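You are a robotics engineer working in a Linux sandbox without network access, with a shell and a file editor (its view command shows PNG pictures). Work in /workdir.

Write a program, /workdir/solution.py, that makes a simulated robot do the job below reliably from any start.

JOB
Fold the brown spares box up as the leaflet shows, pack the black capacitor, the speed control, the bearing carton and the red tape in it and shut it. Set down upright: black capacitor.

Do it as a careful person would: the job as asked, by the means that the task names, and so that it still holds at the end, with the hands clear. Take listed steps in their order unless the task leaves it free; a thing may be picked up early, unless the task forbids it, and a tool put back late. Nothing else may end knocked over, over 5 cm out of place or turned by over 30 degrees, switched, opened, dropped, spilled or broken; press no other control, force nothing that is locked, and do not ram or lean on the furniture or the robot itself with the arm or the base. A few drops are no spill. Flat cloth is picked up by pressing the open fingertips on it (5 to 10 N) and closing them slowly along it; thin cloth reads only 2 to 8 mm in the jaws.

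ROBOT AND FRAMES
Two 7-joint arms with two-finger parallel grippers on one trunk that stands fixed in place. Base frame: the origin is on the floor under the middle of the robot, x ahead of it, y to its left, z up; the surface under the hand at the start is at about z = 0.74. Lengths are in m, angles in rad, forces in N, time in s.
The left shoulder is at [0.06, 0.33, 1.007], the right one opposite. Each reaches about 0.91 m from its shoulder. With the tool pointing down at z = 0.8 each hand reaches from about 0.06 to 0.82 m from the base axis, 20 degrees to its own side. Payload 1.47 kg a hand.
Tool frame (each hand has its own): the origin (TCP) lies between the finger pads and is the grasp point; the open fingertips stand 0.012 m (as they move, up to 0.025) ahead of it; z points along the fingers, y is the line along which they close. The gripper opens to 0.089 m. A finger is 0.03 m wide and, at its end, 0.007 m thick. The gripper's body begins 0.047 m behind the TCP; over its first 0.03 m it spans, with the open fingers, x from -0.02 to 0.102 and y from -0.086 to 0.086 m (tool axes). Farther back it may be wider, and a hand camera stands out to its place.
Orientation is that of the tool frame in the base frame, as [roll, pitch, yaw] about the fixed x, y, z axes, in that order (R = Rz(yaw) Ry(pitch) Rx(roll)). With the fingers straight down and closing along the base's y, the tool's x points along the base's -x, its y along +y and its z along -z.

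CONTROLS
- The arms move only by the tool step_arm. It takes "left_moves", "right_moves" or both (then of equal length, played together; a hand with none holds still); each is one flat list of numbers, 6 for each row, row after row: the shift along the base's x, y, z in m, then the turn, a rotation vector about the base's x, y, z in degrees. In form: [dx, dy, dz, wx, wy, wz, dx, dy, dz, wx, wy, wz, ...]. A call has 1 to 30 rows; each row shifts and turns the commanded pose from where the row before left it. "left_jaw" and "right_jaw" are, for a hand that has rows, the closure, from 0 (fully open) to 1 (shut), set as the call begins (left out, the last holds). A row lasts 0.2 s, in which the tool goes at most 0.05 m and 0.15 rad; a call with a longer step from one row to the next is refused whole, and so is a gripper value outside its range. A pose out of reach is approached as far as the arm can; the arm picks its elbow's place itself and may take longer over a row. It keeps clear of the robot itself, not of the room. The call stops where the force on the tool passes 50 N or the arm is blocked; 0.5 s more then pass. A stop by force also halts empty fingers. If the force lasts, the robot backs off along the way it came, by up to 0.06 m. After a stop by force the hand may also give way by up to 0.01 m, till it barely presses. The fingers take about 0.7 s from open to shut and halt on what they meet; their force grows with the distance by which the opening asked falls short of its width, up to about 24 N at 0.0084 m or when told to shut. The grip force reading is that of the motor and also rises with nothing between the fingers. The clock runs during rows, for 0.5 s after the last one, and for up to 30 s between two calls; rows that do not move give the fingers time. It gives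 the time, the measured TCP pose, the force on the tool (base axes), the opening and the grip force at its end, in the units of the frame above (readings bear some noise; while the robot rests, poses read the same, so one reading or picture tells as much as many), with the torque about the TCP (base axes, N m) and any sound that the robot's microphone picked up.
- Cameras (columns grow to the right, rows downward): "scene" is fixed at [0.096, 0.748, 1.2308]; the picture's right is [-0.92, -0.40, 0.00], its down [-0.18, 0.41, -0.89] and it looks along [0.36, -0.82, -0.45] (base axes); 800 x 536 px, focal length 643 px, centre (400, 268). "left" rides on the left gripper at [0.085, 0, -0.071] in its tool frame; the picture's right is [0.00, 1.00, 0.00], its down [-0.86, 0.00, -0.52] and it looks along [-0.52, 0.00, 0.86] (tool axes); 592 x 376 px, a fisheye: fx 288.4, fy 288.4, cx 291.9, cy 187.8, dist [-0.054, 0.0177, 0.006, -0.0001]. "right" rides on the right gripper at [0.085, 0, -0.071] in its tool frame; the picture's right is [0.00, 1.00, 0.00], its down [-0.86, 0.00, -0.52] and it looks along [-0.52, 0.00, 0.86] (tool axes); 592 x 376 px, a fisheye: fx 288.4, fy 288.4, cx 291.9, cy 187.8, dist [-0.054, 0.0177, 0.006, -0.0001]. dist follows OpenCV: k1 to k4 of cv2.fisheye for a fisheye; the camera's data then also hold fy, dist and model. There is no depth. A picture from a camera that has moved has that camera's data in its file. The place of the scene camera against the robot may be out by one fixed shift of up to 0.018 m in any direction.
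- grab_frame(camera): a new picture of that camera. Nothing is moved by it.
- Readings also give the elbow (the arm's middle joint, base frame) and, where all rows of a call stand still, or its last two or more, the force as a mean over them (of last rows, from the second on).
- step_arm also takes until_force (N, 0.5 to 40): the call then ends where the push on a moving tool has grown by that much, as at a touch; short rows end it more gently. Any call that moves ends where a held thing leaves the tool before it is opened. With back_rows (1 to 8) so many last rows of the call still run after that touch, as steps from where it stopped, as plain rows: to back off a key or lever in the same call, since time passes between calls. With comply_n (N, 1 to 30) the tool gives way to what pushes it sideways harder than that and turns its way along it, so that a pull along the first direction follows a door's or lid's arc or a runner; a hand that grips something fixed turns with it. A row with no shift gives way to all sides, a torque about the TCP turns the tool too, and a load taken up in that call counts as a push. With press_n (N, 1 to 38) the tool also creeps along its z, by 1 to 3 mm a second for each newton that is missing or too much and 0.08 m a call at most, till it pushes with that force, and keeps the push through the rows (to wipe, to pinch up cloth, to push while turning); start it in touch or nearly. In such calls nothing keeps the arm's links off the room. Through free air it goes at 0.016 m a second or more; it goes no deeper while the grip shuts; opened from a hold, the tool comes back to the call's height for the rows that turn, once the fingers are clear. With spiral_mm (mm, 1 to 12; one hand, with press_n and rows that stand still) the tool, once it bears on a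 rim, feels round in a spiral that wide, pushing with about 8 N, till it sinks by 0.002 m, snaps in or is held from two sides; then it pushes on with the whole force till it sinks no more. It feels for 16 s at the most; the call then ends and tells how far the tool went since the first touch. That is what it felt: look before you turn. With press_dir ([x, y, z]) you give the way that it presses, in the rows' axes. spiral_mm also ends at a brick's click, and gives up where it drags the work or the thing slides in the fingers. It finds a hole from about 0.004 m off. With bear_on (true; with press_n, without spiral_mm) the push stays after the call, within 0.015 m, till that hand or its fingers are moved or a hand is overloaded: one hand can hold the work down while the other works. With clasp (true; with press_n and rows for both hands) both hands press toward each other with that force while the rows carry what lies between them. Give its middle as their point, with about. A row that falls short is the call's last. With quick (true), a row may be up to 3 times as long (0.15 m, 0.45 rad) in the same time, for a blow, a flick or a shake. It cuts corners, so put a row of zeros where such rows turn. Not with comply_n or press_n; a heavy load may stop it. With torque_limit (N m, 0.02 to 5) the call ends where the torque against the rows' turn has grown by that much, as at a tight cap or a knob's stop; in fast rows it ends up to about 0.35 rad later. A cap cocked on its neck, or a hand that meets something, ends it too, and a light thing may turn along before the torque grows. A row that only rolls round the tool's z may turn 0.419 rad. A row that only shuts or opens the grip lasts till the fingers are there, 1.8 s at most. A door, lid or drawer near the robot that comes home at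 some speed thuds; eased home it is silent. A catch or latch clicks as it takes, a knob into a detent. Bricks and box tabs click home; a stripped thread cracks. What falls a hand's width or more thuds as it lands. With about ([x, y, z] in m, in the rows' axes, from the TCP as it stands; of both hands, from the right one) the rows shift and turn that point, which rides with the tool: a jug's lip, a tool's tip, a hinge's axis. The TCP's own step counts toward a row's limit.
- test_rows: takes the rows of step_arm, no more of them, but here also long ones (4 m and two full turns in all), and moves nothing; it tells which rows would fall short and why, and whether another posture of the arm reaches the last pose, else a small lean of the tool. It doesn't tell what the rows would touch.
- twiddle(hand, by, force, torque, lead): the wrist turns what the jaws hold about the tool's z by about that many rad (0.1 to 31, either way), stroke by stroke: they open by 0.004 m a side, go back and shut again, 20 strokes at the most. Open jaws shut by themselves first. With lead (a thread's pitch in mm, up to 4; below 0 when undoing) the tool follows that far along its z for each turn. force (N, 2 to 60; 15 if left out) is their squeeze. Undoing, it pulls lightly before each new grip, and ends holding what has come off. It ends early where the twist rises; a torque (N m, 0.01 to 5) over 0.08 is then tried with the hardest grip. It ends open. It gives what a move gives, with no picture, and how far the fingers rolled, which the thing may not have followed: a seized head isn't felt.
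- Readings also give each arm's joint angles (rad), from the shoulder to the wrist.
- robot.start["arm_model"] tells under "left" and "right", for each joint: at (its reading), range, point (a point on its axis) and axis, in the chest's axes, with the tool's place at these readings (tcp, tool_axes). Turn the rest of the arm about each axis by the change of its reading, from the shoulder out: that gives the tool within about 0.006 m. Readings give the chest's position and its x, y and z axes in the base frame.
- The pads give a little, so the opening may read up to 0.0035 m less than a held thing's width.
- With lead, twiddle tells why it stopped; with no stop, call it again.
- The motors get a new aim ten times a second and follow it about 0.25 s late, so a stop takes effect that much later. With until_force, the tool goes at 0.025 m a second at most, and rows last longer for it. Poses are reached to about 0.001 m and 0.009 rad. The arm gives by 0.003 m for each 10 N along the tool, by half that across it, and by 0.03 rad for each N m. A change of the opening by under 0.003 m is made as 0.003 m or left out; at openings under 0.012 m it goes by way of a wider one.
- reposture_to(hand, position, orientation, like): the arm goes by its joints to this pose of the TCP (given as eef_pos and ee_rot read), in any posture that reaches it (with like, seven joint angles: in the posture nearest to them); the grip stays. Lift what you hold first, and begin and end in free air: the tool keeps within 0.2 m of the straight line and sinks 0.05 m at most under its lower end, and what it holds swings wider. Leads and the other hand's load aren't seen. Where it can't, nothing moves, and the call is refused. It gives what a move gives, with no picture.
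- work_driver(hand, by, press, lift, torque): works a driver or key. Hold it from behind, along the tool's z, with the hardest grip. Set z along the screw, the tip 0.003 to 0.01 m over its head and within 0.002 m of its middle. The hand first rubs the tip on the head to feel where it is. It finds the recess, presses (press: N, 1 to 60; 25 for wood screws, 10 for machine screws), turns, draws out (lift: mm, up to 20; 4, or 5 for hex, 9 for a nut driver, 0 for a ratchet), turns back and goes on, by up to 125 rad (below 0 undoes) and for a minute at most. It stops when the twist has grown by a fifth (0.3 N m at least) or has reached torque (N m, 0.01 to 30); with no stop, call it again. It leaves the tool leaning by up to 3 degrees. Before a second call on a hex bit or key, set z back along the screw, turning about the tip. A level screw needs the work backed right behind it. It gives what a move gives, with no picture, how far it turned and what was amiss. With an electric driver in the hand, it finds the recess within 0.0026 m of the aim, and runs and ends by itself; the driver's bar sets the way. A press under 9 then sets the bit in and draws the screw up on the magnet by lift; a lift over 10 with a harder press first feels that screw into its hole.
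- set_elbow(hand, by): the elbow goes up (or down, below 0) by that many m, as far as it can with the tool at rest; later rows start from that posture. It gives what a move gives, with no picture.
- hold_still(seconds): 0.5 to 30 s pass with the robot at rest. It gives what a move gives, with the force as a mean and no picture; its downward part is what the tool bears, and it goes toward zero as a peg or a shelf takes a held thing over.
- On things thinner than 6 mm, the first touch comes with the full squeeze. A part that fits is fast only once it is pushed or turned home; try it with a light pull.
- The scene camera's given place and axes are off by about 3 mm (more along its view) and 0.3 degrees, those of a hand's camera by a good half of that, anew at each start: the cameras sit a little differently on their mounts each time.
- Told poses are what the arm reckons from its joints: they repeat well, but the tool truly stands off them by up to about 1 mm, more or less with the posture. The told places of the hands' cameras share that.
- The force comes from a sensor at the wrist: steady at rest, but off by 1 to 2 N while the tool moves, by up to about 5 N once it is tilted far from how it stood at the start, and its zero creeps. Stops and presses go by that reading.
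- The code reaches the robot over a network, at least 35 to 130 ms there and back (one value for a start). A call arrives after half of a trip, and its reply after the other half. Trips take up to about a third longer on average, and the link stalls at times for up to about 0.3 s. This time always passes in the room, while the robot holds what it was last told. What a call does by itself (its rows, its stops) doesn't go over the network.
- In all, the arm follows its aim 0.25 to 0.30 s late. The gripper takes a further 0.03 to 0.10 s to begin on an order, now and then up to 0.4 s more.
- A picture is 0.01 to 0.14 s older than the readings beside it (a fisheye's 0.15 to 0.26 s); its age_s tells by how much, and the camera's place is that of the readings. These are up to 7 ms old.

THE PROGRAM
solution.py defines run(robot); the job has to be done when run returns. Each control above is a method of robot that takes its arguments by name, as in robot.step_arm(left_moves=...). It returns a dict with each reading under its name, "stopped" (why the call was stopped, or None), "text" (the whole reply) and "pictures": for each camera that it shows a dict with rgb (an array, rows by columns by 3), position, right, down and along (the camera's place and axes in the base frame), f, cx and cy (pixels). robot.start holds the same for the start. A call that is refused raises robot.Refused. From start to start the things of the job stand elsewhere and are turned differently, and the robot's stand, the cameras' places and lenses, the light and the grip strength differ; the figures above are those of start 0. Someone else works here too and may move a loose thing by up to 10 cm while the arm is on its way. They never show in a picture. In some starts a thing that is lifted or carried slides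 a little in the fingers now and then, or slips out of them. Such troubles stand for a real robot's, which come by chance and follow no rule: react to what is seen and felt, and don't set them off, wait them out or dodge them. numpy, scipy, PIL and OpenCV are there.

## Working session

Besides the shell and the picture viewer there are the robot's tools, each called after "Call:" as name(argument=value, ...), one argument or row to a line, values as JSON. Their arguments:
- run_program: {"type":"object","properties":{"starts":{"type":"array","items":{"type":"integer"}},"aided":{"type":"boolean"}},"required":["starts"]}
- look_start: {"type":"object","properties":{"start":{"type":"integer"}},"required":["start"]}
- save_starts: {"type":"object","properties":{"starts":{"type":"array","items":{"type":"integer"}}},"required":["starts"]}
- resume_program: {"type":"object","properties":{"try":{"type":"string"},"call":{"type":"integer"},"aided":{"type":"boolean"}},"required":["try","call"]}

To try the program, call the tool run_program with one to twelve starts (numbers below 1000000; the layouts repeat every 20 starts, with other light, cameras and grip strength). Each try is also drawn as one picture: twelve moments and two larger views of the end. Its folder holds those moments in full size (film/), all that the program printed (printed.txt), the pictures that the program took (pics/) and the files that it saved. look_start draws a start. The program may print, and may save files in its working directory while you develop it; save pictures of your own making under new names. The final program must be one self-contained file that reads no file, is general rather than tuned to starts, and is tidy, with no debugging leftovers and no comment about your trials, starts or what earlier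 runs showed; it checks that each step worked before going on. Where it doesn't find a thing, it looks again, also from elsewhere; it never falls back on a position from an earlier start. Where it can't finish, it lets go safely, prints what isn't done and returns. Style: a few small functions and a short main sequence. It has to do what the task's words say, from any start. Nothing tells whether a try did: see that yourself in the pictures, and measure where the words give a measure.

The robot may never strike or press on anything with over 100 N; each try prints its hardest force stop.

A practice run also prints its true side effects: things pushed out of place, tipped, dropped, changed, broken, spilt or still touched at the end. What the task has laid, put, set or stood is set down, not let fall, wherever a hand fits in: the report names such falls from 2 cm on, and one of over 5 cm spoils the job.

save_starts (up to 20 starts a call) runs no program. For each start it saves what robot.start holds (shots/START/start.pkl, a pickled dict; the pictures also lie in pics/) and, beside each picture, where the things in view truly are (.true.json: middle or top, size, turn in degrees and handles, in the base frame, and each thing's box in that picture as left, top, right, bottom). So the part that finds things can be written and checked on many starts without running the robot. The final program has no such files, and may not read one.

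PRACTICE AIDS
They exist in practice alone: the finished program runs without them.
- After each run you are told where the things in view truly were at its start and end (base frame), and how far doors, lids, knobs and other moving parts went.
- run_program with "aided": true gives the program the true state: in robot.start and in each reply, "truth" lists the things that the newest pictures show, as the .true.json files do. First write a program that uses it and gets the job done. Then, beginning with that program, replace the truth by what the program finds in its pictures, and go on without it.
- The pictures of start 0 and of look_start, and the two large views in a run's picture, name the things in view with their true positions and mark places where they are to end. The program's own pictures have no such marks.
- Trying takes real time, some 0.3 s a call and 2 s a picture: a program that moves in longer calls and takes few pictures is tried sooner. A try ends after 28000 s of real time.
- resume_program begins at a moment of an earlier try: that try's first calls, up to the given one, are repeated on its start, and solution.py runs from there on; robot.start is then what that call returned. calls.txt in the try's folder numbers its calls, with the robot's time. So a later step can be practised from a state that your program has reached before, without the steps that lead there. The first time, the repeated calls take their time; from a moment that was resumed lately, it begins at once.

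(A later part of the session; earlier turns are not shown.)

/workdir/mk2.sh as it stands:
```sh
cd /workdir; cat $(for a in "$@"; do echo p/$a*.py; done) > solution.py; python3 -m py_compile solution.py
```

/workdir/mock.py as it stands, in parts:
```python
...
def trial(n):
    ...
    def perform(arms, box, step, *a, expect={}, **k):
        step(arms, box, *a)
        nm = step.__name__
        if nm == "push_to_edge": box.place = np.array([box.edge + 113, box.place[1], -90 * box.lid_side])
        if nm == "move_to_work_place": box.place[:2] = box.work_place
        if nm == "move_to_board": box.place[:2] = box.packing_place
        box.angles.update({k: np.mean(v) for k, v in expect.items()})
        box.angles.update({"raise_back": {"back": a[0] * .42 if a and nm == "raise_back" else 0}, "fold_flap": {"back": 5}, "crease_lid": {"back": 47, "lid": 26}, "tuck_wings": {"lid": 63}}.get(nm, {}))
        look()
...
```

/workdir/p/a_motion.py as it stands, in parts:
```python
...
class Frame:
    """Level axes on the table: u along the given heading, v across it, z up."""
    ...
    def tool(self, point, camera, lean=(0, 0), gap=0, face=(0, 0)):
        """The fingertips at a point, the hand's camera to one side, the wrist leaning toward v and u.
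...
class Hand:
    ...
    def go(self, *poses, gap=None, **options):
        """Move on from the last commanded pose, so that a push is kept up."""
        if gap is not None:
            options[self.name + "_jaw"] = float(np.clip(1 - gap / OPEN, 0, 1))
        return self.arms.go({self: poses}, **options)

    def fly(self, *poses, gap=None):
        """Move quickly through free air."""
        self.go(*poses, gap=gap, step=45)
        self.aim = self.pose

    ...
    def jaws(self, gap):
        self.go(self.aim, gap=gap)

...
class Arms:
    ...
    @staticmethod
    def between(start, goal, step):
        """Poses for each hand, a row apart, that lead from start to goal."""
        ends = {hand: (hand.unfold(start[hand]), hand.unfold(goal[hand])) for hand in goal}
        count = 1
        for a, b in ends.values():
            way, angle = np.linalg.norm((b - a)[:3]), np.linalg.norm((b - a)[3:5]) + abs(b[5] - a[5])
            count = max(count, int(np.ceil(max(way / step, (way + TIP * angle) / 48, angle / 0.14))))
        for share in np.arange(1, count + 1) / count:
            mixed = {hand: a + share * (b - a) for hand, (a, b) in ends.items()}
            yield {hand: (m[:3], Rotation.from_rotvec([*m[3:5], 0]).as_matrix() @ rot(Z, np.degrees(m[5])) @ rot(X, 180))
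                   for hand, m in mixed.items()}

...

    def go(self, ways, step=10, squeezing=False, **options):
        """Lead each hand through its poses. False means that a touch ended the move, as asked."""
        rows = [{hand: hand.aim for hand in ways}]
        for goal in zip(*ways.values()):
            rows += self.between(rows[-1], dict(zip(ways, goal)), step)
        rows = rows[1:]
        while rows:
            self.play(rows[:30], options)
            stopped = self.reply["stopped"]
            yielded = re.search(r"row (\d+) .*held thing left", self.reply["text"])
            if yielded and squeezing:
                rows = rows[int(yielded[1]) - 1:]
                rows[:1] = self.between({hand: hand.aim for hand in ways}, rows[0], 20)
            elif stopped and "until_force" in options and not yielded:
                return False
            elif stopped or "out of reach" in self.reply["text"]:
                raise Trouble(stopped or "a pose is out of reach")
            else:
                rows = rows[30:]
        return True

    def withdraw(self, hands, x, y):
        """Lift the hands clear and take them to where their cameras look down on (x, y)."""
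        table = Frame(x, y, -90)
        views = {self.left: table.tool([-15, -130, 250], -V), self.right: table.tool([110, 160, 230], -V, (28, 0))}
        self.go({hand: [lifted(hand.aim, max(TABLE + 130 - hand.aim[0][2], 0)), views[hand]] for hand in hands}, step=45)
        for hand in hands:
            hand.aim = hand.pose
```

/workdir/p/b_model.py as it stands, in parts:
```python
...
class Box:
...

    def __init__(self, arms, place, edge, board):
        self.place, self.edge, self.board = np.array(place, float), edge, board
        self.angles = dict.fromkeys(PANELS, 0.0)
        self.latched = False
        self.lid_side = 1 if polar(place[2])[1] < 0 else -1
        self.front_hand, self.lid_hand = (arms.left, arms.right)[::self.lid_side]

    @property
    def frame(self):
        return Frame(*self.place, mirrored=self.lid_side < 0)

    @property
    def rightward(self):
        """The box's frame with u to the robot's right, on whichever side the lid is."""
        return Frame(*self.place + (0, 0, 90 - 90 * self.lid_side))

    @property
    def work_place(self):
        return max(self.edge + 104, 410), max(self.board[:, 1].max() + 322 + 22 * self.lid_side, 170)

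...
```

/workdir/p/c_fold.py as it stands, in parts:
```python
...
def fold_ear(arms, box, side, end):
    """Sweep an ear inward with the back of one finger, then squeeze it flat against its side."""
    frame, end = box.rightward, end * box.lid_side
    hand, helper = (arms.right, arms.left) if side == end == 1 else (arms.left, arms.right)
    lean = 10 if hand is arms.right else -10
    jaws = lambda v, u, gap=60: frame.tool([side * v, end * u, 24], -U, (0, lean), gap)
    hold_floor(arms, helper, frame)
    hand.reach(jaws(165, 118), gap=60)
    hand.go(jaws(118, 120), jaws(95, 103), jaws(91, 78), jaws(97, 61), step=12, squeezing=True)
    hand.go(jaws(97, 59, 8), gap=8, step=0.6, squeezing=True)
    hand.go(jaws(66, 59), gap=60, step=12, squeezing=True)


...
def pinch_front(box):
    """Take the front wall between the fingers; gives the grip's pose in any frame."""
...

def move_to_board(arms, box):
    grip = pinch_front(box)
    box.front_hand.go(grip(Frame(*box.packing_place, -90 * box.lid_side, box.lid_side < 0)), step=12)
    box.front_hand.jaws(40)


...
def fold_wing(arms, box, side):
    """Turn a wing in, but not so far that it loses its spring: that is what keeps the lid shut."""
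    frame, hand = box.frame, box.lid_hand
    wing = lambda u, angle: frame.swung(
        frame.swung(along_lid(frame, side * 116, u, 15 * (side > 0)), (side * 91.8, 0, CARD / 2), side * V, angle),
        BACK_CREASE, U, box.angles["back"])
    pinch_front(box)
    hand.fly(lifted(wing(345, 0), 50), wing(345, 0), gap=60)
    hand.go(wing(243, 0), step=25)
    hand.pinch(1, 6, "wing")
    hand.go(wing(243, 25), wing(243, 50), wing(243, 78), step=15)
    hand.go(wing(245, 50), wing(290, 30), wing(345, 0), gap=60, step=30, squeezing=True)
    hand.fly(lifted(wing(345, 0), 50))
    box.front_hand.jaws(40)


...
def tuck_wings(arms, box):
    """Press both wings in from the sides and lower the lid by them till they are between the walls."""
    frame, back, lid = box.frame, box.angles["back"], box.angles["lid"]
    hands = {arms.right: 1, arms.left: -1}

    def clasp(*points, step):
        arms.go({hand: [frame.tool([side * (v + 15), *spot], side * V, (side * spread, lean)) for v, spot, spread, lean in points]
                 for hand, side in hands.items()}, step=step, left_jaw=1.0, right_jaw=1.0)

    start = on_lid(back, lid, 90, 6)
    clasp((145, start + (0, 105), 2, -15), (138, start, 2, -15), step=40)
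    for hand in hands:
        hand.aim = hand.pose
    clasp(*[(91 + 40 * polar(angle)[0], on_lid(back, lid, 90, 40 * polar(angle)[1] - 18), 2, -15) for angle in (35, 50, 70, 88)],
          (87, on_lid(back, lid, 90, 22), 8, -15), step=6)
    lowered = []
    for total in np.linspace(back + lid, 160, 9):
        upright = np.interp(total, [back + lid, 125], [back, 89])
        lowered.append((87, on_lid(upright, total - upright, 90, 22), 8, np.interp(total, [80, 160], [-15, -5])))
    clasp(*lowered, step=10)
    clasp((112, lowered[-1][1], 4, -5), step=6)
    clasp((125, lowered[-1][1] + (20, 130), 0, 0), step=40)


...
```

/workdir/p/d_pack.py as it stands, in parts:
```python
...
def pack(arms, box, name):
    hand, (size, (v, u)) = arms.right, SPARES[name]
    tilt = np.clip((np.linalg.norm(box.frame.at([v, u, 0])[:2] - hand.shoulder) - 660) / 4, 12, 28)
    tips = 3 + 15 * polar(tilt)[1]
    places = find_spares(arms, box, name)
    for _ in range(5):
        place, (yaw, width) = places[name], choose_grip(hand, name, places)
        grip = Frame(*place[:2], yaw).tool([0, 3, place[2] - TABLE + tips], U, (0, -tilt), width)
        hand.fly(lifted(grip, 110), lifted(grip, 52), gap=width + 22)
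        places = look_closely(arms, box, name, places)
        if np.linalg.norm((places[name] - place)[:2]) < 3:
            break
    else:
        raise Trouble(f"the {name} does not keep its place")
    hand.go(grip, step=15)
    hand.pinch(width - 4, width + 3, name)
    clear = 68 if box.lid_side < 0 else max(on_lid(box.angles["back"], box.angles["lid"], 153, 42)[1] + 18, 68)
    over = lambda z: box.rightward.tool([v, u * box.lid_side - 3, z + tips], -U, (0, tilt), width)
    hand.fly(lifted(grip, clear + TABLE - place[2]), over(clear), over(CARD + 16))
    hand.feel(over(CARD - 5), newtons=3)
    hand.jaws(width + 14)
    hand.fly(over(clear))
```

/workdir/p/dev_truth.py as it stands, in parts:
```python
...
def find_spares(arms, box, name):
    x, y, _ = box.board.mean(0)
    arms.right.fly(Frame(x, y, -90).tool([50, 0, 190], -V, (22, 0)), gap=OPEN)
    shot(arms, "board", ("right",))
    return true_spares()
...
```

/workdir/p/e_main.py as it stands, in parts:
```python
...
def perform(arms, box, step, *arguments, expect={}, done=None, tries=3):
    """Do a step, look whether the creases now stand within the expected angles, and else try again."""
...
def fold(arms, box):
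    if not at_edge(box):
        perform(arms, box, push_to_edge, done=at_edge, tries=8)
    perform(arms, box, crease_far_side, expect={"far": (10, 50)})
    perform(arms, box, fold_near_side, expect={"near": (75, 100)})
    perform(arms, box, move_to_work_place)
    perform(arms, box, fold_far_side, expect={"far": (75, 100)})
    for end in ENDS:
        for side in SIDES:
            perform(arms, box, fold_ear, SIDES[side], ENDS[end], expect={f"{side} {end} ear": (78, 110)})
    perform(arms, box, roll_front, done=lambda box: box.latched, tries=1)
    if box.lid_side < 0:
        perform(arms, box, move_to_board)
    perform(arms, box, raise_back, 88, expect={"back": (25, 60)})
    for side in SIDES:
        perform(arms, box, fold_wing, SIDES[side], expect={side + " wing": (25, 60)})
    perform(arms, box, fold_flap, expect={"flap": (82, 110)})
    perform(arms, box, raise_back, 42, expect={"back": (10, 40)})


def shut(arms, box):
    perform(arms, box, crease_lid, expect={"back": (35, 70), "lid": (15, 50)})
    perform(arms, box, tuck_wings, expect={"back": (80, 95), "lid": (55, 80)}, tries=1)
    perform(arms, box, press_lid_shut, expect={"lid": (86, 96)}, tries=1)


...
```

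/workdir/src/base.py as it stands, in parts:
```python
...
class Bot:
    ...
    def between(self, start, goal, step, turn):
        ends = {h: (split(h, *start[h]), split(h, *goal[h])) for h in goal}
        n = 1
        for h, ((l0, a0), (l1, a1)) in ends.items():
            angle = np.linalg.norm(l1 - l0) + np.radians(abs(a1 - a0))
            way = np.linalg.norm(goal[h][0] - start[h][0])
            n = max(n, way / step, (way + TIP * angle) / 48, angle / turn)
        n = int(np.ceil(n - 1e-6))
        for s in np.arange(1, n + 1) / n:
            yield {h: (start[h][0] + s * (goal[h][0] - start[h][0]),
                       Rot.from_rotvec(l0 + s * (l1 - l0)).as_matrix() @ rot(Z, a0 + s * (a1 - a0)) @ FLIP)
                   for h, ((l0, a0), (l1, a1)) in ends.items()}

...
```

```bash
cd /workdir && python3 - <<'E'
import re
def sub(f,a,b):
    s=open(f).read(); assert a in s,(f,a); open(f,'w').write(s.replace(a,b))
c='p/c_fold.py'
sub('p/b_model.py',"max(self.edge + 104, 410)","max(self.edge + 102, 440)")
sub('p/b_model.py','''    @property
    def packing_place(self):
        return self.work_place[0], max(self.board[:, 1].max() + 190, 100)

''','')
sub(c,'''def move_to_board(arms, box):
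    grip = pinch_front(box)
    box.front_hand.go(grip(Frame(*box.packing_place, -90 * box.lid_side, box.lid_side < 0)), step=12)
    box.front_hand.jaws(40)
''','''def move_toward_board(arms, box, room):
    """Slide the tray toward the middle, where both hands reach it well, but keep room to the board."""
    goal = box.work_place[0], max(box.board[:, 1].max() + room, 115)
    if np.linalg.norm(box.place[:2] - goal) > 20:
        grip = pinch_front(box)
        box.front_hand.go(grip(Frame(*goal, -90 * box.lid_side, box.lid_side < 0)), step=10)
        box.front_hand.jaws(40)
''')
sub('p/e_main.py',"perform(arms, box, move_to_board)","perform(arms, box, move_toward_board, 190)")
sub('p/e_main.py',"    perform(arms, box, tuck_wings","    perform(arms, box, move_toward_board, 140)\n    perform(arms, box, tuck_wings")
sub('mock.py','if nm == "move_to_board": box.place[:2] = box.packing_place','if nm == "move_toward_board": box.place[1] = max(box.board[:, 1].max() + a[0], 115)')
sub(c,"jaws(165, 118)","jaws(160, 118)")
sub(c,"15 * (side > 0)","6 * (side > 0)")
sub(c,"wing(243,","wing(247,"); sub(c,"wing(245, 50)","wing(249, 50)")
sub(c,'''    clasp((145, start + (0, 105), 2, -15), (138, start, 2, -15), step=40)
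    for hand in hands:
        hand.aim = hand.pose
''','''    for hand, side in hands.items():
        hand.fly(beside(side, start[0], 175), gap=0)
    clasp((140, start, -4, -15), step=40)
''')
sub(c,'''    def clasp(*points, step):''','''    def beside(side, u, z):
        return frame.tool([side * 165, u + 130 * side * box.lid_side, z], side * V, (8, 0))

    def clasp(*points, step):''')
sub(c,", step=step, left_jaw=1.0, right_jaw=1.0)",", step=step)")
sub(c,"    clasp((125, lowered[-1][1] + (20, 130), 0, 0), step=40)\n","    arms.go({hand: [beside(side, 0, 80)] for hand, side in hands.items()}, step=40)\n")
sub('p/a_motion.py',"table.tool([-15, -130, 250], -V), self.right: table.tool([110, 160, 230]","table.tool([-15, -160, 250], -V), self.right: table.tool([110, 170, 230]")
sub('p/d_pack.py',"    places = find_spares(arms, box, name)\n","    arms.withdraw([arms.left], 480, box.place[1] + 100)\n    places = find_spares(arms, box, name)\n")
E
python3 mock.py
```

```text
0 [440 170] 546s fold_ear:395 lnear 146; uck_wings:560 gap 20
1 [442. 216.] 546s fold_ear:395 lnear 154; uck_wings:560 gap 20
2 [532. 172.] 545s _far_side:338 gap 20; uck_wings:560 gap 2
3 [480 170] 542s uck_wings:560 gap 13
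4 [552. 272.] 552s _far_side:338 gap 14; near_side:348 gap 2; fold_ear:396 gap 18; fold_wing:496 lfar 640; look:67 lfar 640; uck_wings:560 gap -19
5 [440 170] 546s fold_ear:395 lnear 146; uck_wings:560 gap 20
6 [552 170] 545s h_to_edge:315 lfar 642; _far_side:338 gap 9; uck_wings:566 gap -4; uck_wings:560 lfar 633
7 [502. 194.] 541s near_side:348 gap 19; uck_wings:560 gap -5
8 [440 170] 545s fold_ear:395 lnear 146; uck_wings:560 gap 20
9 [440. 223.] 544s fold_ear:395 lnear 154; uck_wings:560 gap 20
10 [487. 270.] 549s _far_side:336 gap 20; look:67 gap 16; near_side:348 gap 21; uck_wings:560 gap 11
11 [487 170] 543s uck_wings:560 gap 11
12 [487. 214.] 542s uck_wings:560 gap 11
13 [440. 221.] 546s fold_ear:395 lnear 153; uck_wings:560 gap 20
14 [440. 176.] 541s fold_ear:395 lnear 147; uck_wings:560 gap 20
15 [440 170] 540s fold_ear:395 lnear 146; uck_wings:560 gap 9
16 [440. 187.] 542s fold_ear:395 lnear 147; uck_wings:560 gap 20
17 [492. 234.] 549s near_side:348 gap 22; uck_wings:560 gap 10
18 [487. 195.] 547s uck_wings:560 gap 11
19 [440 170] 542s fold_ear:395 lnear 146; uck_wings:560 gap 20
```

```bash
cd /workdir && cat > ed.py <<'E'
def sub(f,a,b):
    import glob
    f=f if '.' in f else glob.glob('p/%s*.py'%f)[0]
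    s=open(f).read(); assert a in s,(f,a); open(f,'w').write(s.replace(a,b))
E
python3 - <<'E'
from ed import sub
sub('c_',"def move_toward_board(arms, box, room):","def move_toward_board(arms, box, room, turn):")
sub('c_','''    goal = box.work_place[0], max(box.board[:, 1].max() + room, 115)
    if np.linalg.norm(box.place[:2] - goal) > 20:
        grip = pinch_front(box)
        box.front_hand.go(grip(Frame(*goal, -90 * box.lid_side, box.lid_side < 0)), step=10)
        box.front_hand.jaws(40)
''','''    x, y = max(box.edge + 104 + turn, 440), max(box.board[:, 1].max() + room, 90)
    grip = pinch_front(box)
    box.front_hand.go(grip(Frame(x, y, turn - 90 * box.lid_side, box.lid_side < 0)), turn=0.05)
    box.front_hand.jaws(40)
''')
sub('a_',"def between(start, goal, step):","def between(start, goal, step, turn=0.14):")
sub('a_',"angle / 0.14","angle / turn")
sub('a_',"step=10, squeezing","step=10, turn=0.14, squeezing")
sub('a_',"dict(zip(ways, goal)), step)","dict(zip(ways, goal)), step, turn)")
sub('e_',"board, 190","board, 190, 0"); sub('e_',"board, 140","board, 150, 18")
sub('mock.py','box.place[1] = max(box.board[:, 1].max() + a[0], 115)','box.place[:] = max(box.edge + 104 + a[1], 440), max(box.board[:, 1].max() + a[0], 90), a[1] - 90 * box.lid_side')
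E
python3 mock.py | cut -c1-200; sh mk2.sh a_ b_model c_ d_ e_ dev_truth
```

```text
0 [440 170] 549s fold_ear:395 lnear 146
1 [442. 216.] 549s fold_ear:395 lnear 154
2 [532. 172.] 557s _far_side:338 gap 20; uck_wings:559 lfar 635
3 [480 170] 554s 
4 [552. 272.] 553s _far_side:338 gap 14; near_side:348 gap 2; fold_ear:396 gap 18; fold_wing:500 lfar 641; look:67 lfar 641
5 [440 170] 550s fold_ear:395 lnear 146
6 [552 170] 557s h_to_edge:315 lfar 642; _far_side:338 gap 9; uck_wings:559 lfar 654
7 [502. 194.] 549s near_side:348 gap 19
8 [440 170] 548s fold_ear:395 lnear 146
9 [440. 223.] 548s fold_ear:395 lnear 154
10 [487. 270.] 561s _far_side:336 gap 20; look:67 gap 16; near_side:348 gap 21
11 [487 170] 555s 
12 [487. 214.] 554s 
13 [440. 221.] 550s fold_ear:395 lnear 153
14 [440. 176.] 544s fold_ear:395 lnear 147
15 [440 170] 549s fold_ear:395 lnear 146
16 [440. 187.] 546s fold_ear:395 lnear 147
17 [492. 234.] 561s near_side:348 gap 22
18 [487. 195.] 559s 
19 [440 170] 545s fold_ear:395 lnear 146
```

Call:
run_program(
  starts=[0,4,6,14],
  aided=true,
)

```text
start 0: the program crashed; ended at 131 s after 81 calls; force stops 0; side effects: none; picture: runs/039_start0/film.png
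truly, at the start (base frame, m): brown spares box middle [0.479, 0.177, 0.741], turned 152.0 degrees; black capacitor middle [0.409, -0.301, 0.768], turned -50.0 degrees; brown spares box inside top [0.478, 0.176, 0.743], turned 152.0 degrees; speed control middle [0.543, -0.308, 0.77], turned -61.0 degrees; bearing carton middle [0.494, -0.24, 0.764], turned -47.0 degrees; red tape middle [0.46, -0.368, 0.761], turned -55.0 degrees; brown spares box back wall middle [0.429, 0.084, 0.741], turned to -0.0 degrees (shut 90.0, open 0.0); brown spares box left back ear middle [0.536, 0.028, 0.741], turned to 0.0 degrees (shut 90.0, open 0.0); brown spares box lid middle [0.382, -0.005, 0.741], turned to -0.0 degrees (shut 90.0, open 0.0); brown spares box left side middle [0.585, 0.121, 0.741], turned to 0.0 degrees (shut 90.0, open 0.0); brown spares box right back ear middle [0.323, 0.141, 0.741], turned to 0.0 degrees (shut 90.0, open 0.0); brown spares box left lid wing middle [0.478, -0.059, 0.741], turned to 0.0 degrees (shut 90.0, open 0.0); brown spares box right side middle [0.372, 0.234, 0.741], turned to 0.0 degrees (shut 90.0, open 0.0); brown spares box right lid wing middle [0.283, 0.045, 0.741], turned to 0.0 degrees (shut 90.0, open 0.0); spares board middle [0.478, -0.303, 0.746], turned -55.0 degrees; brown spares box front wall middle [0.529, 0.271, 0.741], turned to -0.0 degrees (shut 90.0, open 0.0)
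truly, at the end (base frame, m): brown spares box middle [0.376, 0.181, 0.742], turned 169.0 degrees; black capacitor middle [0.409, -0.301, 0.768], turned -50.0 degrees; brown spares box inside top [0.376, 0.18, 0.743], turned 169.0 degrees; speed control middle [0.543, -0.308, 0.77], turned -61.0 degrees; bearing carton middle [0.494, -0.24, 0.764], turned -47.0 degrees; red tape middle [0.46, -0.368, 0.761], turned -55.0 degrees; brown spares box right lid wing middle [0.228, -0.004, 0.741], turned to 0.0 degrees (shut 90.0, open 0.0); brown spares box lid middle [0.337, -0.021, 0.742], turned to 0.0 degrees (shut 90.0, open 0.0); brown spares box wall top middle [0.402, 0.312, 0.742], turned to -0.0 degrees (shut 90.0, open 0.0); brown spares box front wall middle [0.396, 0.285, 0.742], turned to 0.0 degrees (shut 90.0, open 0.0); brown spares box inner wall middle [0.407, 0.338, 0.742], turned to -0.0 degrees (shut 90.0, open 0.0); brown spares box lid flap middle [0.319, -0.116, 0.742], turned to 0.0 degrees (shut 90.0, open 0.0); brown spares box right back ear middle [0.238, 0.101, 0.742], turned to 0.0 degrees (shut 90.0, open 0.0); brown spares box back wall middle [0.356, 0.077, 0.742], turned to -0.0 degrees (shut 90.0, open 0.0); brown spares box right front ear middle [0.278, 0.309, 0.742], turned to 0.0 degrees (shut 90.0, open 0.0); brown spares box left front ear middle [0.515, 0.264, 0.742], turned to 0.0 degrees (shut 90.0, open 0.0)
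truly, parts that move: brown spares box back wall turns from 90 (shut) to 0 (open) degrees: -0 at the start, -0 to -0 on the way, -0 at the end; brown spares box left back ear turns from 90 (shut) to 0 (open) degrees: 0 at the start, 0 to 0 on the way, 0 at the end; brown spares box lid turns from 90 (shut) to 0 (open) degrees: -0 at the start, -0 to -0 on the way, 0 at the end; brown spares box left side turns from 90 (shut) to 0 (open) degrees: 0 at the start, -0.1 to 0 on the way, -0.1 at the end; brown spares box right back ear turns from 90 (shut) to 0 (open) degrees: 0 at the start, 0 to 0 on the way, 0 at the end; brown spares box left lid wing turns from 90 (shut) to 0 (open) degrees: 0 at the start, 0 to 0 on the way, 0 at the end; brown spares box right side turns from 90 (shut) to 0 (open) degrees: 0 at the start, 0 to 0 on the way, 0 at the end; brown spares box right lid wing turns from 90 (shut) to 0 (open) degrees: 0 at the start, 0 to 0 on the way, 0 at the end
10 first 479,177,-118
edge 285 work [440 170]
29 h_to_edge 412,183,-107
45 h_to_edge 376,181,-101
59 h_to_edge 376,181,-101
73 h_to_edge 376,181,-101
88 h_to_edge 376,181,-101
102 h_to_edge 376,181,-101
117 h_to_edge 376,181,-101
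131 h_to_edge 376,181,-101
Traceback (most recent call last):
  File "solution.py", line 681, in run
    fold(arms, box)
    ~~~~^^^^^^^^^^^
  File "solution.py", line 653, in fold
    perform(arms, box, push_to_edge, done=at_edge, tries=8)
    ~~~~~~~^^^^^^^^^^^^^^^^^^^^^^^^^^^^^^^^^^^^^^^^^^^^^^^^
  File "solution.py", line 648, in perform
    raise Trouble(f"could not {step.__name__.replace('_', ' ')}")
<run_path>.Trouble: could not push to edge

start 4: the program crashed; ended at 57 s after 33 calls; force stops 0; side effects: spares box right side is still touched; picture: runs/039_start4/film.png
truly, at the start (base frame, m): brown spares box middle [0.637, 0.304, 0.741], turned -10.0 degrees; black capacitor middle [0.605, -0.087, 0.768], turned -112.0 degrees; brown spares box inside top [0.638, 0.306, 0.743], turned -10.0 degrees; speed control middle [0.661, -0.209, 0.77], turned -123.0 degrees; bearing carton middle [0.699, -0.134, 0.764], turned -109.0 degrees; red tape middle [0.57, -0.163, 0.761], turned -117.0 degrees; brown spares box left front ear middle [0.5, 0.219, 0.741], turned to -0.0 degrees (shut 90.0, open 0.0); brown spares box left side middle [0.519, 0.325, 0.741], turned to 0.0 degrees (shut 90.0, open 0.0); brown spares box left back ear middle [0.537, 0.428, 0.741], turned to 0.0 degrees (shut 90.0, open 0.0); brown spares box front wall middle [0.619, 0.2, 0.741], turned to -0.0 degrees (shut 90.0, open 0.0); brown spares box wall top middle [0.614, 0.173, 0.741], turned to -0.0 degrees (shut 90.0, open 0.0); brown spares box inner wall middle [0.61, 0.146, 0.741], turned to -0.0 degrees (shut 90.0, open 0.0); spares board middle [0.635, -0.149, 0.746], turned -117.0 degrees; brown spares box back wall middle [0.656, 0.408,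 0.741], turned to -0.0 degrees (shut 90.0, open 0.0); brown spares box left lid wing middle [0.565, 0.529, 0.741], turned to 0.0 degrees (shut 90.0, open 0.0); brown spares box right front ear middle [0.737, 0.177, 0.741], turned to -0.0 degrees (shut 90.0, open 0.0)
truly, at the end (base frame, m): brown spares box middle [0.559, 0.302, 0.741], turned -3.0 degrees; black capacitor middle [0.605, -0.087, 0.768], turned -112.0 degrees; brown spares box inside top [0.559, 0.303, 0.743], turned -3.0 degrees; speed control middle [0.661, -0.209, 0.77], turned -123.0 degrees; bearing carton middle [0.699, -0.134, 0.764], turned -109.0 degrees; red tape middle [0.57, -0.163, 0.761], turned -117.0 degrees; brown spares box right side middle [0.68, 0.296, 0.741], turned to -0.1 degrees (shut 90.0, open 0.0); brown spares box right back ear middle [0.685, 0.401, 0.742], turned to 0.2 degrees (shut 90.0, open 0.0); brown spares box right front ear middle [0.674, 0.189, 0.742], turned to 0.2 degrees (shut 90.0, open 0.0); brown spares box front wall middle [0.554, 0.196, 0.742], turned to 0.0 degrees (shut 90.0, open 0.0); brown spares box back wall middle [0.564, 0.407, 0.741], turned to 0.0 degrees (shut 90.0, open 0.0); brown spares box wall top middle [0.553, 0.169, 0.742], turned to -0.0 degrees (shut 90.0, open 0.0); brown spares box inner wall middle [0.551, 0.142, 0.742], turned to -0.0 degrees (shut 90.0, open 0.0); brown spares box right lid wing middle [0.68, 0.505, 0.742], turned to 0.0 degrees (shut 90.0, open 0.0); white bracket middle [0.659, 0.26, 0.543], turned -90.0 degrees; brown spares box lid middle [0.569, 0.508, 0.742], turned to -0.0 degrees (shut 90.0, open 0.0)
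truly, parts that move: brown spares box left front ear turns from 90 (shut) to 0 (open) degrees: -0 at the start, -0 to -0 on the way, 0 at the end; brown spares box left side turns from 90 (shut) to 0 (open) degrees: 0 at the start, 0 to 0 on the way, 0 at the end; brown spares box left back ear turns from 90 (shut) to 0 (open) degrees: 0 at the start, 0 to 0 on the way, 0 at the end; brown spares box front wall turns from 90 (shut) to 0 (open) degrees: -0 at the start, -0 to -0 on the way, 0 at the end; brown spares box wall top turns from 90 (shut) to 0 (open) degrees: -0 at the start, -0 to -0 on the way, -0 at the end; brown spares box inner wall turns from 90 (shut) to 0 (open) degrees: -0 at the start, -0 to -0 on the way, -0 at the end; brown spares box back wall turns from 90 (shut) to 0 (open) degrees: -0 at the start, -0 to -0 on the way, 0 at the end; brown spares box left lid wing turns from 90 (shut) to 0 (open) degrees: 0 at the start, 0 to 0 on the way, 0 at the end
11 first 637,304,80
edge 450 work [552.  272.1]
30 h_to_edge 582,303,85
48 h_to_edge 559,302,87
Traceback (most recent call last):
  File "solution.py", line 681, in run
    fold(arms, box)
    ~~~~^^^^^^^^^^^
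  File "solution.py", line 654, in fold
    perform(arms, box, crease_far_side, expect={"far": (10, 50)})
    ~~~~~~~^^^^^^^^^^^^^^^^^^^^^^^^^^^^^^^^^^^^^^^^^^^^^^^^^^^^^^
  File "solution.py", line 644, in perform
    step(arms, box, *arguments)
    ~~~~^^^^^^^^^^^^^^^^^^^^^^^
  File "solution.py", line 336, in crease_far_side
    get_under_near_side(hand, frame)
    ~~~~~~~~~~~~~~~~~~~^^^^^^^^^^^^^
  File "solution.py", line 327, in get_under_near_side
    hand.reach(under_near_side(frame, 151, 18))
    ~~~~~~~~~~^^^^^^^^^^^^^^^^^^^^^^^^^^^^^^^^^
  File "solution.py", line 127, in reach
    self.fly(lifted(pose, max(TABLE + over - pose[0][2], 10)), gap=gap)
    ~~~~~~~~^^^^^^^^^^^^^^^^^^^^^^^^^^^^^^^^^^^^^^^^^^^^^^^^^^^^^^^^^^^
  File "solution.py", line 122, in fly
    self.go(*poses, gap=gap, step=45)
    ~~~~~~~^^^^^^^^^^^^^^^^^^^^^^^^^^
  File "solution.py", line 118, in go
    return self.arms.go({self: poses}, **options)
           ~~~~~~~~~~~~^^^^^^^^^^^^^^^^^^^^^^^^^^
  File "solution.py", line 206, in go
    raise Trouble(stopped or "a pose is out of reach")
<run_path>.Trouble: a pose is out of reach

start 6: the program crashed; ended at 176 s after 79 calls; force stops 0; side effects: none; picture: runs/039_start6/film.png
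truly, at the start (base frame, m): brown spares box middle [0.601, 0.2, 0.741], turned -156.0 degrees; black capacitor middle [0.569, -0.375, 0.768], turned -13.0 degrees; brown spares box inside top [0.601, 0.198, 0.743], turned -156.0 degrees; speed control middle [0.681, -0.302, 0.77], turned -24.0 degrees; bearing carton middle [0.602, -0.275, 0.764], turned -10.0 degrees; red tape middle [0.65, -0.398, 0.761], turned -18.0 degrees; spares board middle [0.626, -0.336, 0.746], turned -18.0 degrees; brown spares box right side middle [0.491, 0.15, 0.741], turned to 0.0 degrees (shut 90.0, open 0.0); brown spares box right back ear middle [0.534, 0.055, 0.741], turned to 0.0 degrees (shut 90.0, open 0.0); brown spares box right front ear middle [0.447, 0.248, 0.741], turned to -0.0 degrees (shut 90.0, open 0.0); brown spares box back wall middle [0.644, 0.103, 0.741], turned to -0.0 degrees (shut 90.0, open 0.0); brown spares box right lid wing middle [0.586, -0.036, 0.741], turned to 0.0 degrees (shut 90.0, open 0.0); brown spares box lid middle [0.685, 0.012, 0.741], turned to 0.0 degrees (shut 90.0, open 0.0); brown spares box front wall middle [0.557, 0.296, 0.741], turned to -0.0 degrees (shut 90.0, open 0.0); brown spares box wall top middle [0.546, 0.321, 0.741], turned to -0.0 degrees (shut 90.0, open 0.0); brown spares box inner wall middle [0.535, 0.346, 0.741], turned to 0.0 degrees (shut 90.0, open 0.0)
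truly, at the end (base frame, m): brown spares box middle [0.537, 0.207, 0.741], turned -176.0 degrees; black capacitor middle [0.569, -0.375, 0.768], turned -13.0 degrees; brown spares box inside top [0.537, 0.205, 0.743], turned -176.0 degrees; bearing carton middle [0.602, -0.275, 0.764], turned -10.0 degrees; red tape middle [0.65, -0.398, 0.761], turned -18.0 degrees; brown spares box right side middle [0.439, 0.199, 0.766], turned to 85.5 degrees (shut 90.0, open 0.0); brown spares box right back ear middle [0.442, 0.095, 0.765], turned to -9.2 degrees (shut 90.0, open 0.0); brown spares box right front ear middle [0.426, 0.306, 0.765], turned to -9.2 degrees (shut 90.0, open 0.0); brown spares box back wall middle [0.545, 0.101, 0.742], turned to 0.1 degrees (shut 90.0, open 0.0); brown spares box front wall middle [0.529, 0.312, 0.742], turned to 0.1 degrees (shut 90.0, open 0.0); brown spares box right lid wing middle [0.442, -0.01, 0.742], turned to 0.0 degrees (shut 90.0, open 0.0); brown spares box wall top middle [0.527, 0.34, 0.742], turned to -0.0 degrees (shut 90.0, open 0.0); brown spares box lid middle [0.552, 0.001, 0.742], turned to -0.1 degrees (shut 90.0, open 0.0); brown spares box inner wall middle [0.525, 0.366, 0.742], turned to -0.0 degrees (shut 90.0, open 0.0); brown spares box left side middle [0.656, 0.216, 0.747], turned to 13.6 degrees (shut 90.0, open 0.0); brown spares box left back ear middle [0.664, 0.111, 0.747], turned to 0.5 degrees (shut 90.0, open 0.0)
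truly, parts that move: brown spares box right side turns from 90 (shut) to 0 (open) degrees: 0 at the start, 0 to 144.5 on the way, 85.5 at the end; brown spares box right back ear turns from 90 (shut) to 0 (open) degrees: 0 at the start, -23.3 to 0 on the way, -9.2 at the end; brown spares box right front ear turns from 90 (shut) to 0 (open) degrees: -0 at the start, -23.4 to -0 on the way, -9.2 at the end; brown spares box back wall turns from 90 (shut) to 0 (open) degrees: -0 at the start, -0.1 to 14.6 on the way, 0.1 at the end; brown spares box right lid wing turns from 90 (shut) to 0 (open) degrees: 0 at the start, 0 to 0 on the way, 0 at the end; brown spares box lid turns from 90 (shut) to 0 (open) degrees: 0 at the start, -0.1 to 0.1 on the way, -0.1 at the end; brown spares box front wall turns from 90 (shut) to 0 (open) degrees: -0 at the start, -0 to 0.6 on the way, 0.1 at the end; brown spares box wall top turns from 90 (shut) to 0 (open) degrees: -0 at the start, -0 to -0 on the way, -0 at the end
10 first 601,200,-66
edge 450 work [552 170]
27 h_to_edge 566,201,-77
44 h_to_edge 553,205,-83
61 h_to_edge 546,207,-87
98 _far_side 545,208,-87
135 _far_side 539,206,-86 far14
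171 near_side 537,207,-86 near86 nfe-9 nbe-9
Traceback (most recent call last):
  File "solution.py", line 681, in run
    fold(arms, box)
    ~~~~^^^^^^^^^^^
  File "solution.py", line 656, in fold
    perform(arms, box, move_to_work_place)
    ~~~~~~~^^^^^^^^^^^^^^^^^^^^^^^^^^^^^^^
  File "solution.py", line 644, in perform
    step(arms, box, *arguments)
    ~~~~^^^^^^^^^^^^^^^^^^^^^^^
  File "solution.py", line 365, in move_to_work_place
    grip = pinch_near_side(arms.right, box.rightward)
  File "solution.py", line 358, in pinch_near_side
    hand.reach(grip(frame), gap=40)
    ~~~~~~~~~~^^^^^^^^^^^^^^^^^^^^^
  File "solution.py", line 127, in reach
    self.fly(lifted(pose, max(TABLE + over - pose[0][2], 10)), gap=gap)
    ~~~~~~~~^^^^^^^^^^^^^^^^^^^^^^^^^^^^^^^^^^^^^^^^^^^^^^^^^^^^^^^^^^^
  File "solution.py", line 122, in fly
    self.go(*poses, gap=gap, step=45)
    ~~~~~~~^^^^^^^^^^^^^^^^^^^^^^^^^^
  File "solution.py", line 118, in go
    return self.arms.go({self: poses}, **options)
           ~~~~~~~~~~~~^^^^^^^^^^^^^^^^^^^^^^^^^^
  File "solution.py", line 206, in go
    raise Trouble(stopped or "a pose is out of reach")
<run_path>.Trouble: a pose is out of reach

start 14: the program crashed; ended at 39 s after 24 calls; force stops 0; side effects: spares box left side is still touched; picture: runs/039_start14/film.png
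truly, at the start (base frame, m): brown spares box middle [0.367, 0.205, 0.741], turned 174.0 degrees; black capacitor middle [0.504, -0.224, 0.768], turned -159.0 degrees; brown spares box inside top [0.367, 0.203, 0.743], turned 174.0 degrees; speed control middle [0.452, -0.348, 0.77], turned -170.0 degrees; bearing carton middle [0.533, -0.325, 0.764], turned -156.0 degrees; red tape middle [0.424, -0.25, 0.761], turned -164.0 degrees; spares board middle [0.479, -0.288, 0.746], turned -164.0 degrees; brown spares box left back ear middle [0.476, 0.088, 0.741], turned to 0.0 degrees (shut 90.0, open 0.0); brown spares box left side middle [0.487, 0.193, 0.741], turned to 0.0 degrees (shut 90.0, open 0.0); brown spares box back wall middle [0.357, 0.1, 0.741], turned to -0.0 degrees (shut 90.0, open 0.0); brown spares box left lid wing middle [0.456, -0.014, 0.741], turned to 0.0 degrees (shut 90.0, open 0.0); brown spares box lid middle [0.347, 0.0, 0.741], turned to 0.0 degrees (shut 90.0, open 0.0); brown spares box left front ear middle [0.498, 0.3, 0.741], turned to -0.0 degrees (shut 90.0, open 0.0); brown spares box lid flap middle [0.337, -0.096, 0.741], turned to 0.0 degrees (shut 90.0, open 0.0); brown spares box front wall middle [0.377, 0.31, 0.741], turned to -0.0 degrees (shut 90.0, open 0.0); box leaflet middle [0.726, 0.054, 0.873], turned -89.0 degrees
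truly, at the end (base frame, m): brown spares box middle [0.346, 0.198, 0.741], turned 178.0 degrees; black capacitor middle [0.504, -0.224, 0.768], turned -159.0 degrees; brown spares box inside top [0.346, 0.196, 0.743], turned 178.0 degrees; speed control middle [0.452, -0.348, 0.77], turned -170.0 degrees; bearing carton middle [0.533, -0.325, 0.764], turned -156.0 degrees; red tape middle [0.424, -0.25, 0.761], turned -164.0 degrees; brown spares box left side middle [0.467, 0.193, 0.741], turned to -0.1 degrees (shut 90.0, open 0.0); brown spares box right side middle [0.225, 0.202, 0.742], turned to -0.0 degrees (shut 90.0, open 0.0); brown spares box right back ear middle [0.222, 0.097, 0.741], turned to 0.0 degrees (shut 90.0, open 0.0); brown spares box left back ear middle [0.463, 0.088, 0.742], turned to 0.3 degrees (shut 90.0, open 0.0); brown spares box left front ear middle [0.47, 0.301, 0.742], turned to 0.2 degrees (shut 90.0, open 0.0); brown spares box right front ear middle [0.229, 0.309, 0.742], turned to 0.0 degrees (shut 90.0, open 0.0); brown spares box back wall middle [0.342, 0.092, 0.741], turned to 0.0 degrees (shut 90.0, open 0.0); brown spares box front wall middle [0.35, 0.303, 0.742], turned to 0.0 degrees (shut 90.0, open 0.0); brown spares box wall top middle [0.351, 0.331, 0.742], turned to -0.0 degrees (shut 90.0, open 0.0); brown spares box right lid wing middle [0.228, -0.008, 0.742], turned to -0.0 degrees (shut 90.0, open 0.0)
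truly, parts that move: brown spares box left back ear turns from 90 (shut) to 0 (open) degrees: 0 at the start, 0 to 0.3 on the way, 0.3 at the end; brown spares box left side turns from 90 (shut) to 0 (open) degrees: 0 at the start, -0.1 to 0 on the way, -0.1 at the end; brown spares box back wall turns from 90 (shut) to 0 (open) degrees: -0 at the start, -0 to -0 on the way, 0 at the end; brown spares box left lid wing turns from 90 (shut) to 0 (open) degrees: 0 at the start, 0 to 0 on the way, 0 at the end; brown spares box lid turns from 90 (shut) to 0 (open) degrees: 0 at the start, 0 to 0 on the way, -0 at the end; brown spares box left front ear turns from 90 (shut) to 0 (open) degrees: -0 at the start, -0 to 0.2 on the way, 0.2 at the end; brown spares box lid flap turns from 90 (shut) to 0 (open) degrees: 0 at the start, 0 to 0 on the way, 0 at the end; brown spares box front wall turns from 90 (shut) to 0 (open) degrees: -0 at the start, -0 to -0 on the way, 0 at the end
9 first 367,205,-96
edge 230 work [440.  175.6]
25 h_to_edge 346,198,-92
Traceback (most recent call last):
  File "solution.py", line 681, in run
    fold(arms, box)
    ~~~~^^^^^^^^^^^
  File "solution.py", line 654, in fold
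    perform(arms, box, crease_far_side, expect={"far": (10, 50)})
    ~~~~~~~^^^^^^^^^^^^^^^^^^^^^^^^^^^^^^^^^^^^^^^^^^^^^^^^^^^^^^
  File "solution.py", line 644, in perform
    step(arms, box, *arguments)
    ~~~~^^^^^^^^^^^^^^^^^^^^^^^
  File "solution.py", line 336, in crease_far_side
    get_under_near_side(hand, frame)
    ~~~~~~~~~~~~~~~~~~~^^^^^^^^^^^^^
  File "solution.py", line 328, in get_under_near_side
    if hand.feel(under_near_side(frame, 151, -16), newtons=6):
       ~~~~~~~~~^^^^^^^^^^^^^^^^^^^^^^^^^^^^^^^^^^^^^^^^^^^^^
  File "solution.py", line 133, in feel
    return not self.go(*poses, step=4, until_force=newtons)
               ~~~~~~~^^^^^^^^^^^^^^^^^^^^^^^^^^^^^^^^^^^^^
  File "solution.py", line 118, in go
    return self.arms.go({self: poses}, **options)
           ~~~~~~~~~~~~^^^^^^^^^^^^^^^^^^^^^^^^^^
  File "solution.py", line 206, in go
    raise Trouble(stopped or "a pose is out of reach")
<run_path>.Trouble: a pose is out of reach
```

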